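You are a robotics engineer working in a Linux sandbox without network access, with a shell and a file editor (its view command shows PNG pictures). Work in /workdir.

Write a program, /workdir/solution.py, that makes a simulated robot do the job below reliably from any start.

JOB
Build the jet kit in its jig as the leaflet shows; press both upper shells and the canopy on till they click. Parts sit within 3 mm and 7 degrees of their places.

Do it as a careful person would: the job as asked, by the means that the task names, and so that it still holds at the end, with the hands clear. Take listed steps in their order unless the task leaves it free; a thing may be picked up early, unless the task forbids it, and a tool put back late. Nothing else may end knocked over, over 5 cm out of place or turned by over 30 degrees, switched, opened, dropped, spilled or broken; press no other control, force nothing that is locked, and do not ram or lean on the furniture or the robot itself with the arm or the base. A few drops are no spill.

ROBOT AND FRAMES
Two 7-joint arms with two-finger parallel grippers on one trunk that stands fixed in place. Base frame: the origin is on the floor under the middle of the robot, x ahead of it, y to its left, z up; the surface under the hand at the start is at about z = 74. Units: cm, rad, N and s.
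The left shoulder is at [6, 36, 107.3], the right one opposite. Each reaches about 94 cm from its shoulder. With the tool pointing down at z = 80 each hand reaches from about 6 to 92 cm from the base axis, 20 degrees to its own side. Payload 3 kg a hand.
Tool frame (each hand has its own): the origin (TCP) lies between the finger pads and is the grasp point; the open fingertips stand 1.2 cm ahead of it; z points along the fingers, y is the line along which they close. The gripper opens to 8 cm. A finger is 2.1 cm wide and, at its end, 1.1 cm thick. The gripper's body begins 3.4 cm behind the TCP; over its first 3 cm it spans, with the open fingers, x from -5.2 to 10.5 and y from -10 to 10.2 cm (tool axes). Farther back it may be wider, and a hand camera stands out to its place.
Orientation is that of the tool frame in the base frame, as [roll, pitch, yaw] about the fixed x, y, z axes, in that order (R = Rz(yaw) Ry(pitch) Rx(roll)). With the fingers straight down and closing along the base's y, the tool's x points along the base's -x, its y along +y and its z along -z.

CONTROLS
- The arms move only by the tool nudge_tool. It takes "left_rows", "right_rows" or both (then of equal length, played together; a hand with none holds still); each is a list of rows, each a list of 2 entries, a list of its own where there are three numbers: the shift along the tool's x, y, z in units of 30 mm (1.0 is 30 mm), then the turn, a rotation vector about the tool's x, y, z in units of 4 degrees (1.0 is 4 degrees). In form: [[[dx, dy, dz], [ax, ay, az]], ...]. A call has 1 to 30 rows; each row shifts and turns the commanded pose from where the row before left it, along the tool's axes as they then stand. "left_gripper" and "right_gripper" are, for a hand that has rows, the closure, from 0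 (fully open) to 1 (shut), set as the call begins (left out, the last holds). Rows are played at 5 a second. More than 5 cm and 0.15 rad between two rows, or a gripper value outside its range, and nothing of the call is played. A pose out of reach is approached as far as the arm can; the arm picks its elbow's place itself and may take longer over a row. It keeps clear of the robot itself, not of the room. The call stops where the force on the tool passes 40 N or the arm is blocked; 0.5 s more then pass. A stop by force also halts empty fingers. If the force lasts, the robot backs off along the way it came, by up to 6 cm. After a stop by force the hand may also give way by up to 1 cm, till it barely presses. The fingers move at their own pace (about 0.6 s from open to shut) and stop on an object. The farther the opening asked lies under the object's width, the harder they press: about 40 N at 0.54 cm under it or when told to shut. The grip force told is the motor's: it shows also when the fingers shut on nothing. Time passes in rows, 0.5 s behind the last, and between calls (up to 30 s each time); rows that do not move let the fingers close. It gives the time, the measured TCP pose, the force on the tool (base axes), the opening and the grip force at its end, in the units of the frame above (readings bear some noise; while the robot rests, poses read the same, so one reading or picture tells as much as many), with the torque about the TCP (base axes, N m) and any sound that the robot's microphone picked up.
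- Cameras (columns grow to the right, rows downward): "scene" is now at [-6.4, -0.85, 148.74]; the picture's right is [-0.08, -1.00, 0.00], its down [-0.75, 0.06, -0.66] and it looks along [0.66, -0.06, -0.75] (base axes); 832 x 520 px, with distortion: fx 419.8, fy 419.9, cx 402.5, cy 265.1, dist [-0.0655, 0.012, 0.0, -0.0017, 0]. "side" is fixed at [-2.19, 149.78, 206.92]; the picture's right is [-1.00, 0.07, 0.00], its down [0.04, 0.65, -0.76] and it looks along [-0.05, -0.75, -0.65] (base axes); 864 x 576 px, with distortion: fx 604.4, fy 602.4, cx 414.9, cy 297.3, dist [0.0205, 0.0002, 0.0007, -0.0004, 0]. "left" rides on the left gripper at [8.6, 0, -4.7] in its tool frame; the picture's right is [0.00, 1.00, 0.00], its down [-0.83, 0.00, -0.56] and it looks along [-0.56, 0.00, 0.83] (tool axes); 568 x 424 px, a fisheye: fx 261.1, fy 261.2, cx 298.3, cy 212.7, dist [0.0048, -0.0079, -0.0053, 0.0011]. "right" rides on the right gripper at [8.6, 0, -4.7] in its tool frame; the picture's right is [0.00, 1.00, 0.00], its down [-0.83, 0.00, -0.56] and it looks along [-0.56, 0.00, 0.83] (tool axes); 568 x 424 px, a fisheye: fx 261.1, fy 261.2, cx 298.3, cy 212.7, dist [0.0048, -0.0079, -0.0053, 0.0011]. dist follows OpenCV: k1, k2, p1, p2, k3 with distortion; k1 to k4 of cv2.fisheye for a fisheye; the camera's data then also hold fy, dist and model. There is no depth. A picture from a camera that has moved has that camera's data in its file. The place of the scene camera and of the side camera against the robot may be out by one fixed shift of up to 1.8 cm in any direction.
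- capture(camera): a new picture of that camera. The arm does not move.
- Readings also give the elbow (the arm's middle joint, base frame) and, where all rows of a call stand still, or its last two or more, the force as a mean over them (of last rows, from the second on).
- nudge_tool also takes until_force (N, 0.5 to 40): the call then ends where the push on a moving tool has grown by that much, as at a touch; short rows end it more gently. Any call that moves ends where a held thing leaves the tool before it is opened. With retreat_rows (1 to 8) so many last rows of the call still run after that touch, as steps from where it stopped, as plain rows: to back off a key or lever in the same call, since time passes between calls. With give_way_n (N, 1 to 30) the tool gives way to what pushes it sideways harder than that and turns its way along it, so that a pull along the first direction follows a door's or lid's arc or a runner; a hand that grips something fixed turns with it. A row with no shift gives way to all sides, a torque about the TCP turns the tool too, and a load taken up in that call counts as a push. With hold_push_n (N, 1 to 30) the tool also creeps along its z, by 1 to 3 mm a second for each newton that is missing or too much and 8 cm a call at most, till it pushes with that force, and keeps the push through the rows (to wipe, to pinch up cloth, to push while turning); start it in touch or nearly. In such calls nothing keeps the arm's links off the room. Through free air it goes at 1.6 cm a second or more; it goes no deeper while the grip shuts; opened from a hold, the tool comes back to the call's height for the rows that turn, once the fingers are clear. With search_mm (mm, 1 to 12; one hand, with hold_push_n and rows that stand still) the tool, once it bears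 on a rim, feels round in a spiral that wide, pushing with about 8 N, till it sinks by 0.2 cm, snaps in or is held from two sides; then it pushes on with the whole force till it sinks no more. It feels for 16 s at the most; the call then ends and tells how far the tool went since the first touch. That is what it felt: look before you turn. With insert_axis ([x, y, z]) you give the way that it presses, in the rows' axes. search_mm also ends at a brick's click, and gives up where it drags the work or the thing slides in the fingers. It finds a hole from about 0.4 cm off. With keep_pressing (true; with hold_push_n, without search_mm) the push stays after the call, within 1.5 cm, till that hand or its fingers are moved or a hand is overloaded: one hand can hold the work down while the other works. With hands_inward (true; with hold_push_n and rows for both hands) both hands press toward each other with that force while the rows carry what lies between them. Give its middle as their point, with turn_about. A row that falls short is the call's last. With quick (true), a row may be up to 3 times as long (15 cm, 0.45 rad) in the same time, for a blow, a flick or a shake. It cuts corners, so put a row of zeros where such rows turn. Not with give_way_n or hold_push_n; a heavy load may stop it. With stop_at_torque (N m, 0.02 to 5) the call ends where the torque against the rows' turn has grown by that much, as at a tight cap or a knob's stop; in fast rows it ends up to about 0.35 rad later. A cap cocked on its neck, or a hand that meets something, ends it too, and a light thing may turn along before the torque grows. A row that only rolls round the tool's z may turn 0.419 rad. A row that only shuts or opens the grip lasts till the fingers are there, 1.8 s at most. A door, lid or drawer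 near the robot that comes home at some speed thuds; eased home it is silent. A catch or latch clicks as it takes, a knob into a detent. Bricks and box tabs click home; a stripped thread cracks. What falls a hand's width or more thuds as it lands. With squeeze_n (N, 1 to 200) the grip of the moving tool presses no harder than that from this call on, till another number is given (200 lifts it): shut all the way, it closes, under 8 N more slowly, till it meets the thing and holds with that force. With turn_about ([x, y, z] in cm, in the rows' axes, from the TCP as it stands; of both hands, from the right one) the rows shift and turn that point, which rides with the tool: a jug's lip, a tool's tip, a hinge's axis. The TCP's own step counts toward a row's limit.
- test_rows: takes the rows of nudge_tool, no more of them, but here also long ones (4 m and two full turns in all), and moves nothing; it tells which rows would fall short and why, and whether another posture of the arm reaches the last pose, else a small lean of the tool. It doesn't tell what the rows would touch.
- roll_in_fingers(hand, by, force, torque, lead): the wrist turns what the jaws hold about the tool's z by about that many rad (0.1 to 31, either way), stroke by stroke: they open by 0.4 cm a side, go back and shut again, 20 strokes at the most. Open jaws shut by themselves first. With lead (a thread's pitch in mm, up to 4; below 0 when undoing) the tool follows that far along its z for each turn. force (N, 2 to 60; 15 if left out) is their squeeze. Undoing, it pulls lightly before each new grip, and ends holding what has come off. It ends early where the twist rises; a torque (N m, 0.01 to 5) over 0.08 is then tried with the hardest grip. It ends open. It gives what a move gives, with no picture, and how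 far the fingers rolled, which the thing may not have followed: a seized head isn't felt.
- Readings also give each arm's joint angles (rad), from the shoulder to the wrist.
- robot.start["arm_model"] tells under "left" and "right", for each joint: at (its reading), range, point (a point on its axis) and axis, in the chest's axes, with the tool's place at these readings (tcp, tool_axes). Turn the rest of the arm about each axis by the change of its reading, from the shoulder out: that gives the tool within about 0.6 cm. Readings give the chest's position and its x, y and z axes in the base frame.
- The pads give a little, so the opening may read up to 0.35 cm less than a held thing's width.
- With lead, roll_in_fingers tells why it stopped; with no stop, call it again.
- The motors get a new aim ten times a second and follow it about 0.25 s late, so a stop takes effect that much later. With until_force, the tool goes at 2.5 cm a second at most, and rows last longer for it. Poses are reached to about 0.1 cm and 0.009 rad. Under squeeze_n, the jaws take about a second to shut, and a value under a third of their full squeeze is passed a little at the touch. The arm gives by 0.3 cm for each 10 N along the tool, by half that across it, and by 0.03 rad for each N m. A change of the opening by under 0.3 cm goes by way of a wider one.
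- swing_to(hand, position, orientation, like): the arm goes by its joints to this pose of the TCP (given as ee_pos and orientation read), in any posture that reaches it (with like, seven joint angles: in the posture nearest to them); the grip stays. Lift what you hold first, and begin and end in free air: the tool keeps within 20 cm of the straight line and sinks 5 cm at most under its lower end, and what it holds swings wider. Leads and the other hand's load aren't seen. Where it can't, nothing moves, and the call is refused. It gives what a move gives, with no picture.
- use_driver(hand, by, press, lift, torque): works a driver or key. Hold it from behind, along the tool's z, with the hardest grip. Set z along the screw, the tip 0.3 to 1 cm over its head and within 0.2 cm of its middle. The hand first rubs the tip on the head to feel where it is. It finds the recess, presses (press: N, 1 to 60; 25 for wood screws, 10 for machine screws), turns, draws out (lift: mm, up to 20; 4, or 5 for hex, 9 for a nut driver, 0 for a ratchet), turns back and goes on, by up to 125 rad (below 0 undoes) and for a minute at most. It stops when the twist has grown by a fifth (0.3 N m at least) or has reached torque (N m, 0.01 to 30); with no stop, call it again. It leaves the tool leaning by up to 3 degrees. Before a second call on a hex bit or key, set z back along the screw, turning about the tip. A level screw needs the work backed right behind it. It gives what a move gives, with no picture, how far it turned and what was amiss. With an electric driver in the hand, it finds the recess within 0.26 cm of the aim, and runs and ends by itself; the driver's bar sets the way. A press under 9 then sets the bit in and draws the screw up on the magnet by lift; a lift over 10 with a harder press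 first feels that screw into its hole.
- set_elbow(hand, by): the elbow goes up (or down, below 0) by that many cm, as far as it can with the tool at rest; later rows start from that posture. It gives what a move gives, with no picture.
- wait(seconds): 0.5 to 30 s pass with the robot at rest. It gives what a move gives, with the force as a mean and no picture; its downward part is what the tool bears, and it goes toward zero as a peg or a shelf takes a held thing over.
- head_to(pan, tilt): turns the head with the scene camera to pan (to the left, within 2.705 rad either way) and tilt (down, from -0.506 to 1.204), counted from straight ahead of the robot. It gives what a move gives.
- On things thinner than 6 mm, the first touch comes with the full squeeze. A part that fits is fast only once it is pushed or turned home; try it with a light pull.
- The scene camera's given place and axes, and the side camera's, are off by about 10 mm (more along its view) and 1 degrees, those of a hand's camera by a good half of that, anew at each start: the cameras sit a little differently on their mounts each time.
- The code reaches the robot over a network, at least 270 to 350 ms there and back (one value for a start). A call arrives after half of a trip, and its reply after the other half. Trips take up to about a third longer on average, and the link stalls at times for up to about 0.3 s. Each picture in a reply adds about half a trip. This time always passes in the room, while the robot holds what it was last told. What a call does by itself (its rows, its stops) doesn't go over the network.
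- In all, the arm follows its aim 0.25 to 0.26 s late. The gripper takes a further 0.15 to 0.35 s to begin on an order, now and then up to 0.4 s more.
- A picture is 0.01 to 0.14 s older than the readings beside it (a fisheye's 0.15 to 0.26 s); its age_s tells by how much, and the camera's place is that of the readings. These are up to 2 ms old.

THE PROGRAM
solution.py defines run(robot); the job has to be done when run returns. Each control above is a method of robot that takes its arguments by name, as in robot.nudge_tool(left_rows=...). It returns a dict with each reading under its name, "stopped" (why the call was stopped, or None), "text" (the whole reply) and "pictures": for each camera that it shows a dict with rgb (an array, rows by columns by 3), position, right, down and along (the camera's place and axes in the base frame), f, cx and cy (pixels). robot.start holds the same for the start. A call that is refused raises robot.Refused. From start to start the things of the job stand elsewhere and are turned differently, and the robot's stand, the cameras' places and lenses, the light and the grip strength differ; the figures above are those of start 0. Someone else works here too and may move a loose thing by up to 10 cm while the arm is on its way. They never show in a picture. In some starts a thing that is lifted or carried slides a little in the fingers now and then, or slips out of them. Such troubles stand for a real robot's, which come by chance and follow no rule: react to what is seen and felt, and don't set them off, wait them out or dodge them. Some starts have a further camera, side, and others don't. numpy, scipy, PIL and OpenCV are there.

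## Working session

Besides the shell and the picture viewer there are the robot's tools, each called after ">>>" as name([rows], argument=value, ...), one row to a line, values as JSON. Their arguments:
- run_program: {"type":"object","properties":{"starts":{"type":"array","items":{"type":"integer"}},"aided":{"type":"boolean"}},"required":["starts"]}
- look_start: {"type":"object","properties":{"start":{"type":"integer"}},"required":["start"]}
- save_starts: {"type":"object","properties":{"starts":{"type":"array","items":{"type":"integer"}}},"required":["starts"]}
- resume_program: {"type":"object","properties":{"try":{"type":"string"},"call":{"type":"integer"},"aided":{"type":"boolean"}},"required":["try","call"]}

Start 0 reads:
time_s: 0.0
left_ee_pos: [59.04, 16.33, 101.99]
left_orientation: [3.142, 0.0, -3.141]
left_force: [-0.3, -0.2, -0.4]
left_moment: [0.02, 0.03, 0.01]
left_finger_gap: 8.01
left_grasp_force: 0.0
left_joint angles: [0.216, 0.106, 0.143, 2.073, -0.019, 0.963, 0.368]
left_elbow: [17.04, 32.57, 137.76]
right_ee_pos: [53.28, -21.66, 100.38]
right_orientation: [-3.142, 0.0, -3.141]
right_force: [-0.5, 0.7, -0.2]
right_moment: [0.0, 0.03, 0.02]
right_finger_gap: 8.05
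right_grasp_force: 0.0
right_joint angles: [0.206, -0.075, 0.087, 2.344, 0.009, 0.873, 0.288]
right_elbow: [11.41, -34.05, 139.31]
chest position: [-0.01, -0.0, 107.3]
chest axes: [[1.0, 0.0004, 0.0], [-0.0004, 1.0, 0.0], [0.0, 0.0, 1.0]]
head pan, tilt: [-0.084, 0.846]
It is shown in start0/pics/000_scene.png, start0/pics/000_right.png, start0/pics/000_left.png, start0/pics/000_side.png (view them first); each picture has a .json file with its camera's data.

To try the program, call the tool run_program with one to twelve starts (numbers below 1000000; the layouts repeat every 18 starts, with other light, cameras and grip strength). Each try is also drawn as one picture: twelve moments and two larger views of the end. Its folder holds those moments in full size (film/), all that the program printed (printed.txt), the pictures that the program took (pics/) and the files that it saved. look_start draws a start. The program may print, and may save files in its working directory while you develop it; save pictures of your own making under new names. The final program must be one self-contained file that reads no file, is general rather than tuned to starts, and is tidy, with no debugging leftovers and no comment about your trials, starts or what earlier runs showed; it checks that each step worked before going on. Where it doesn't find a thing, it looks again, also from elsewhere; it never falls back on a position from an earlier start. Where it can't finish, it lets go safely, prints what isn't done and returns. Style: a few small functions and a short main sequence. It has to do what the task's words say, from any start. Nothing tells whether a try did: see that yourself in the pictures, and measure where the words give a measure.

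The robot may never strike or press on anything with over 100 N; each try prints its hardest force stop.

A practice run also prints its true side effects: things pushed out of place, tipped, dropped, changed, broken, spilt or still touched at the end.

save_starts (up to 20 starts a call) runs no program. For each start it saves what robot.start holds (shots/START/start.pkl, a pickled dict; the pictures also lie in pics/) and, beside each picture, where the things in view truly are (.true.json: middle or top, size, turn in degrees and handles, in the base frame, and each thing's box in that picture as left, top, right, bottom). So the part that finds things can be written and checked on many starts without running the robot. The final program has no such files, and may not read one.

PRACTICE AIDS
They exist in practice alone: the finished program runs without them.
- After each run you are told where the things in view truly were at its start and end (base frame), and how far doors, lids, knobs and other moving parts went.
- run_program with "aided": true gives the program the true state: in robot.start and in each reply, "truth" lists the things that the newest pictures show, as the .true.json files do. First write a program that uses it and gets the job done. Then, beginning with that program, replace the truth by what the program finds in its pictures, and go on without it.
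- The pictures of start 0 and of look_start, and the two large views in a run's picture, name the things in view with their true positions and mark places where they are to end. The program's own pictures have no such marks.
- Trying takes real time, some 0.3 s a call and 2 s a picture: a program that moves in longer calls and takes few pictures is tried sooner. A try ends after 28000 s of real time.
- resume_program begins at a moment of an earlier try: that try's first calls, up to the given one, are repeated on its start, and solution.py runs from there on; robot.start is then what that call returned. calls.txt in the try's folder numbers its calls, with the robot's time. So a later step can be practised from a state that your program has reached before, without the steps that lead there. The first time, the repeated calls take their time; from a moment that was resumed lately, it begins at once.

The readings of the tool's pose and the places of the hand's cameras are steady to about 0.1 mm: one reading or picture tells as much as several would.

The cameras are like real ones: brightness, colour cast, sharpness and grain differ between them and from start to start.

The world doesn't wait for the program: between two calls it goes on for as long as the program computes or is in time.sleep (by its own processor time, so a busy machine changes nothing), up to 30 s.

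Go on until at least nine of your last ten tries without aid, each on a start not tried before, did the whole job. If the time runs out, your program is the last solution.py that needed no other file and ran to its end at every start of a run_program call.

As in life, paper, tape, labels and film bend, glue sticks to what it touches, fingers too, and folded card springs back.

```bash
cd /workdir; ls -laR . | head -60; cat start0/pics/*.json; nproc; free -g
```

```text
.:
total 16
drwxr-xr-x  4 agent agent 4096 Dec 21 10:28 .
drwxr-xr-x 22 root  root  4096 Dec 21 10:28 ..
drwxr-xr-x  2 agent agent 4096 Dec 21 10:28 pics
drwxr-xr-x  3 agent agent 4096 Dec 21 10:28 start0

./pics:
total 8
drwxr-xr-x 2 agent agent 4096 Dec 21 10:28 .
drwxr-xr-x 4 agent agent 4096 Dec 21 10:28 ..

./start0:
total 12
drwxr-xr-x 3 agent agent 4096 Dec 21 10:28 .
drwxr-xr-x 4 agent agent 4096 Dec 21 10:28 ..
drwxr-xr-x 2 agent agent 4096 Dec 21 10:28 pics

./start0/pics:
total 1796
drwxr-xr-x 2 agent agent   4096 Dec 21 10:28 .
drwxr-xr-x 3 agent agent   4096 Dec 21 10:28 ..
-rw-r--r-- 1 agent agent    270 Jan  1  1970 000_left.json
-rw-r--r-- 1 agent agent 336133 Jan  1  1970 000_left.png
-rw-r--r-- 1 agent agent    272 Jan  1  1970 000_right.json
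-rw-r--r-- 1 agent agent 318399 Jan  1  1970 000_right.png
-rw-r--r-- 1 agent agent    271 Jan  1  1970 000_scene.json
-rw-r--r-- 1 agent agent 531490 Jan  1  1970 000_scene.png
-rw-r--r-- 1 agent agent    275 Jan  1  1970 000_side.json
-rw-r--r-- 1 agent agent 619481 Jan  1  1970 000_side.png
{"position": [50.44, 16.32, 106.77], "right": [0.001, 1.0, -0.0004], "down": [0.8269, -0.0006, 0.5622], "along": [0.5622, -0.001, -0.8269], "f": 261.1, "cx": 298.3, "cy": 212.7, "fy": 261.2, "dist": [0.0048, -0.0079, -0.0053, 0.0011], "model": "fisheye", "age_s": 0.257}{"position": [44.76, -21.62, 105.11], "right": [0.0011, 1.0, -0.0005], "down": [0.8269, -0.0006, 0.5625], "along": [0.5625, -0.001, -0.8269], "f": 261.1, "cx": 298.3, "cy": 212.7, "fy": 261.2, "dist": [0.0048, -0.0079, -0.0053, 0.0011], "model": "fisheye", "age_s": 0.202}{"position": [-6.4, -0.85, 148.74], "right": [-0.0838, -0.9965, 0.0], "down": [-0.7461, 0.0628, -0.6629], "along": [0.6606, -0.0556, -0.7487], "f": 419.8, "cx": 402.5, "cy": 265.1, "fy": 419.9, "dist": [-0.0655, 0.012, 0.0, -0.0017, 0], "model": "radial", "age_s": 0.044}{"position": [-2.19, 149.78, 206.92], "right": [-0.9978, 0.0667, 0.0], "down": [0.0437, 0.6532, -0.7559], "along": [-0.0505, -0.7542, -0.6547], "f": 604.4, "cx": 414.9, "cy": 297.3, "fy": 602.4, "dist": [0.0205, 0.0002, 0.0007, -0.0004, 0], "model": "radial", "age_s": 0.052}2
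               total        used        free      shared  buff/cache   available
Mem:               3           0           3           0           0           3
Swap:              0           0           0
```

View /workdir/start0/pics/000_scene.png

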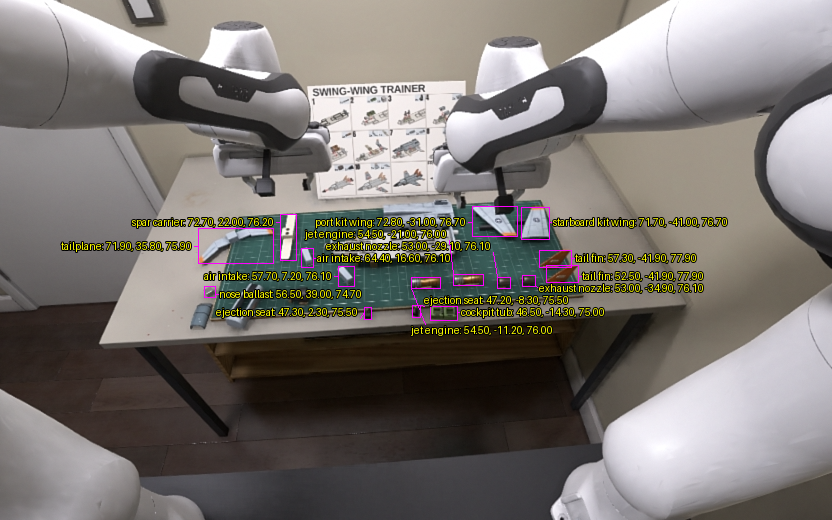

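View /workdir/start0/pics/000_right.png

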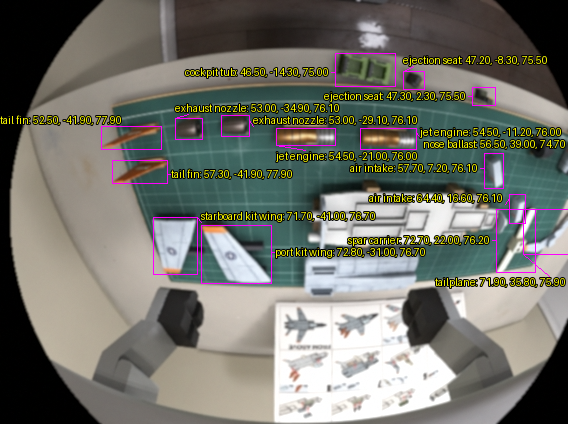

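View /workdir/start0/pics/000_left.png

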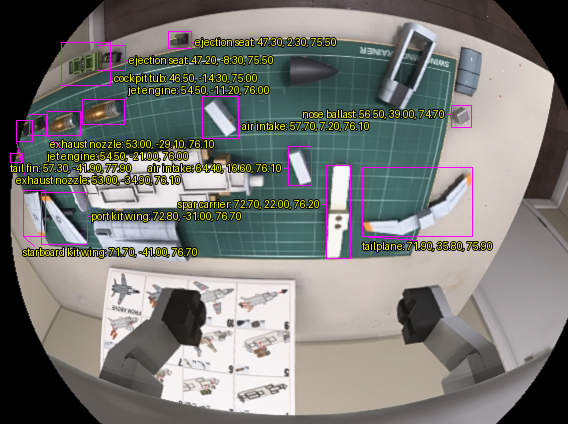

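View /workdir/start0/pics/000_side.png

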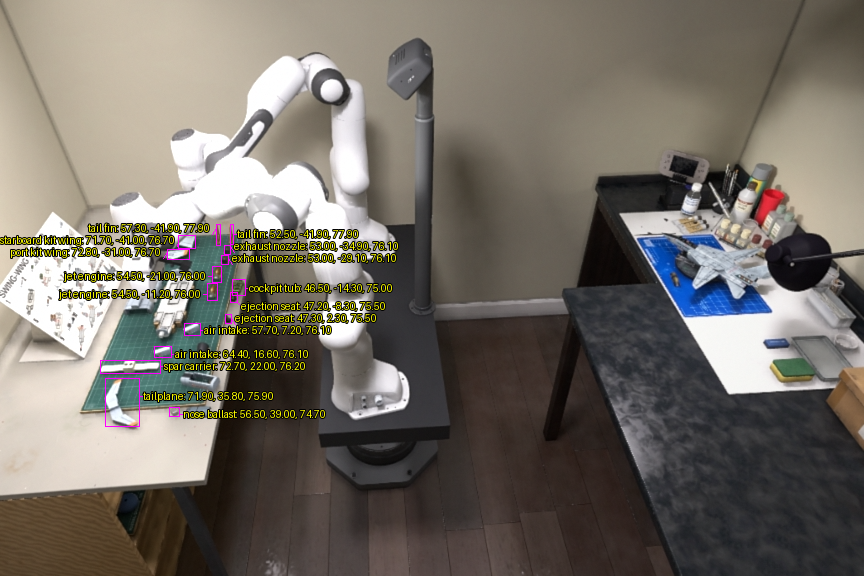

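>>> save_starts(starts=[0,1,2,3,4,5,6,7,8,9,10,11,12,13,14,15,16,17])

```text
shots/0: start.pkl, pics/000_scene.true.json, pics/000_right.true.json, pics/000_left.true.json, pics/000_side.true.json
shots/1: start.pkl, pics/000_scene.true.json, pics/000_right.true.json, pics/000_left.true.json, pics/000_side.true.json
shots/2: start.pkl, pics/000_scene.true.json, pics/000_right.true.json, pics/000_left.true.json, pics/000_side.true.json
shots/3: start.pkl, pics/000_scene.true.json, pics/000_right.true.json, pics/000_left.true.json, pics/000_side.true.json
shots/4: start.pkl, pics/000_scene.true.json, pics/000_right.true.json, pics/000_left.true.json, pics/000_side.true.json
shots/5: start.pkl, pics/000_scene.true.json, pics/000_right.true.json, pics/000_left.true.json, pics/000_side.true.json
shots/6: start.pkl, pics/000_scene.true.json, pics/000_right.true.json, pics/000_left.true.json, pics/000_side.true.json
shots/7: start.pkl, pics/000_scene.true.json, pics/000_right.true.json, pics/000_left.true.json, pics/000_side.true.json
shots/8: start.pkl, pics/000_scene.true.json, pics/000_right.true.json, pics/000_left.true.json, pics/000_side.true.json
shots/9: start.pkl, pics/000_scene.true.json, pics/000_right.true.json, pics/000_left.true.json, pics/000_side.true.json
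shots/10: start.pkl, pics/000_scene.true.json, pics/000_right.true.json, pics/000_left.true.json, pics/000_side.true.json
shots/11: start.pkl, pics/000_scene.true.json, pics/000_right.true.json, pics/000_left.true.json, pics/000_side.true.json
shots/12: start.pkl, pics/000_scene.true.json, pics/000_right.true.json, pics/000_left.true.json, pics/000_side.true.json
shots/13: start.pkl, pics/000_scene.true.json, pics/000_right.true.json, pics/000_left.true.json, pics/000_side.true.json
shots/14: start.pkl, pics/000_scene.true.json, pics/000_right.true.json, pics/000_left.true.json, pics/000_side.true.json
shots/15: start.pkl, pics/000_scene.true.json, pics/000_right.true.json, pics/000_left.true.json, pics/000_side.true.json
shots/16: start.pkl, pics/000_scene.true.json, pics/000_right.true.json, pics/000_left.true.json, pics/000_side.true.json
shots/17: start.pkl, pics/000_scene.true.json, pics/000_right.true.json, pics/000_left.true.json, pics/000_side.true.json
```

```bash
cd /workdir; ls -R shots | head -40; cat shots/0/pics/*scene.true.json; python3 -V; pip list 2>/dev/null
```

```text
shots:
0
1
10
11
12
13
14
15
16
17
2
3
4
5
6
7
8
9

shots/0:
pics
start.pkl

shots/0/pics:
000_left.json
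000_left.png
000_left.true.json
000_right.json
000_right.png
000_right.true.json
000_scene.json
000_scene.png
000_scene.true.json
000_side.json
000_side.png
000_side.true.json

shots/1:
pics
{"time_s": 0.0, "things": [{"name": "nose ballast", "centre": [56.5, 39.0, 74.7], "size": [1.6, 1.8, 1.5], "yaw": -143.0, "tilt": 0, "foot_top_z": [74.0, 75.5], "box": [204, 286, 215, 297]}, {"name": "cockpit tub", "centre": [46.5, -14.3, 75.0], "size": [6.0, 2.6, 2.1], "yaw": 83.0, "tilt": 0, "foot_top_z": [74.0, 76.1], "box": [430, 306, 457, 320]}, {"name": "ejection seat", "centre": [47.3, 2.3, 75.5], "size": [1.4, 1.4, 3.0], "yaw": -3.0, "tilt": 0, "foot_top_z": [74.0, 77.0], "box": [364, 307, 371, 319]}, {"name": "ejection seat", "centre": [47.2, -8.3, 75.5], "size": [1.4, 1.4, 3.0], "yaw": -111.0, "tilt": 0, "foot_top_z": [74.0, 77.0], "box": [412, 305, 420, 317]}, {"name": "air intake", "centre": [64.4, 16.6, 76.1], "size": [4.5, 1.5, 2.3], "yaw": -160.0, "tilt": 0, "foot_top_z": [75.0, 77.3], "box": [301, 248, 313, 267]}, {"name": "jet engine", "centre": [54.5, -11.2, 76.0], "size": [2.0, 2.0, 6.6], "yaw": -180.0, "tilt": 90, "foot_top_z": [75.0, 77.0], "box": [411, 277, 440, 288]}, {"name": "exhaust nozzle", "centre": [53.0, -29.1, 76.1], "size": [2.2, 2.2, 2.6], "yaw": 18.0, "tilt": 90, "foot_top_z": [75.0, 77.2], "box": [497, 277, 510, 288]}, {"name": "port kit wing", "centre": [72.8, -31.0, 76.7], "size": [9.4, 11.4, 0.9], "yaw": -90.0, "tilt": 0, "foot_top_z": [76.2, 77.1], "box": [472, 206, 517, 236]}, {"name": "tail fin", "centre": [52.5, -41.9, 77.9], "size": [6.3, 0.4, 5.8], "yaw": -90.0, "tilt": 0, "foot_top_z": [75.0, 80.8], "box": [546, 265, 578, 282]}, {"name": "air intake", "centre": [57.7, 7.2, 76.1], "size": [4.5, 1.5, 2.3], "yaw": -148.0, "tilt": 0, "foot_top_z":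 [75.0, 77.3], "box": [338, 266, 354, 286]}, {"name": "jet engine", "centre": [54.5, -21.0, 76.0], "size": [2.0, 2.0, 6.6], "yaw": -180.0, "tilt": 90, "foot_top_z": [75.0, 77.0], "box": [453, 274, 483, 285]}, {"name": "exhaust nozzle", "centre": [53.0, -34.9, 76.1], "size": [2.2, 2.2, 2.6], "yaw": 18.0, "tilt": 90, "foot_top_z": [75.0, 77.2], "box": [522, 275, 535, 286]}, {"name": "starboard kit wing", "centre": [71.7, -41.0, 76.7], "size": [9.4, 11.4, 0.9], "yaw": -90.0, "tilt": 0, "foot_top_z": [76.2, 77.1], "box": [521, 207, 549, 239]}, {"name": "tail fin", "centre": [57.3, -41.9, 77.9], "size": [6.3, 0.4, 5.8], "yaw": -90.0, "tilt": 0, "foot_top_z": [75.0, 80.8], "box": [539, 250, 571, 267]}, {"name": "spar carrier", "centre": [72.7, 22.0, 76.2], "size": [2.8, 16.4, 2.3], "yaw": -90.0, "tilt": 0, "foot_top_z": [75.0, 77.3], "box": [280, 214, 296, 260]}, {"name": "tailplane", "centre": [71.9, 35.8, 75.9], "size": [5.7, 19.0, 1.8], "yaw": -151.0, "tilt": 0, "foot_top_z": [75.0, 76.8], "box": [198, 228, 273, 263]}]}Python 3.13.15
```

```bash
cd /workdir; mkdir -p v; cat > /tmp/b.py <<'E'
import cv2,numpy as np
ims=[cv2.imread(f'shots/{s}/pics/000_scene.png') for s in range(18)]
print([i.shape for i in ims])
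for k in range(3):
    rows=[]
    for r in range(3):
        rows.append(np.hstack([cv2.resize(ims[k*6+r*2+c][60:400,120:700],None,fx=1.6,fy=1.6,interpolation=cv2.INTER_CUBIC) for c in range(2)]))
    cv2.imwrite(f'v/scenes{k}.png',np.vstack(rows))
E
python3 /tmp/b.py
```

```text
[(520, 832, 3), (520, 832, 3), (520, 832, 3), (520, 832, 3), (520, 832, 3), (520, 832, 3), (520, 832, 3), (520, 832, 3), (520, 832, 3), (520, 832, 3), (520, 832, 3), (520, 832, 3), (520, 832, 3), (520, 832, 3), (520, 832, 3), (520, 832, 3), (520, 832, 3), (520, 832, 3)]
```

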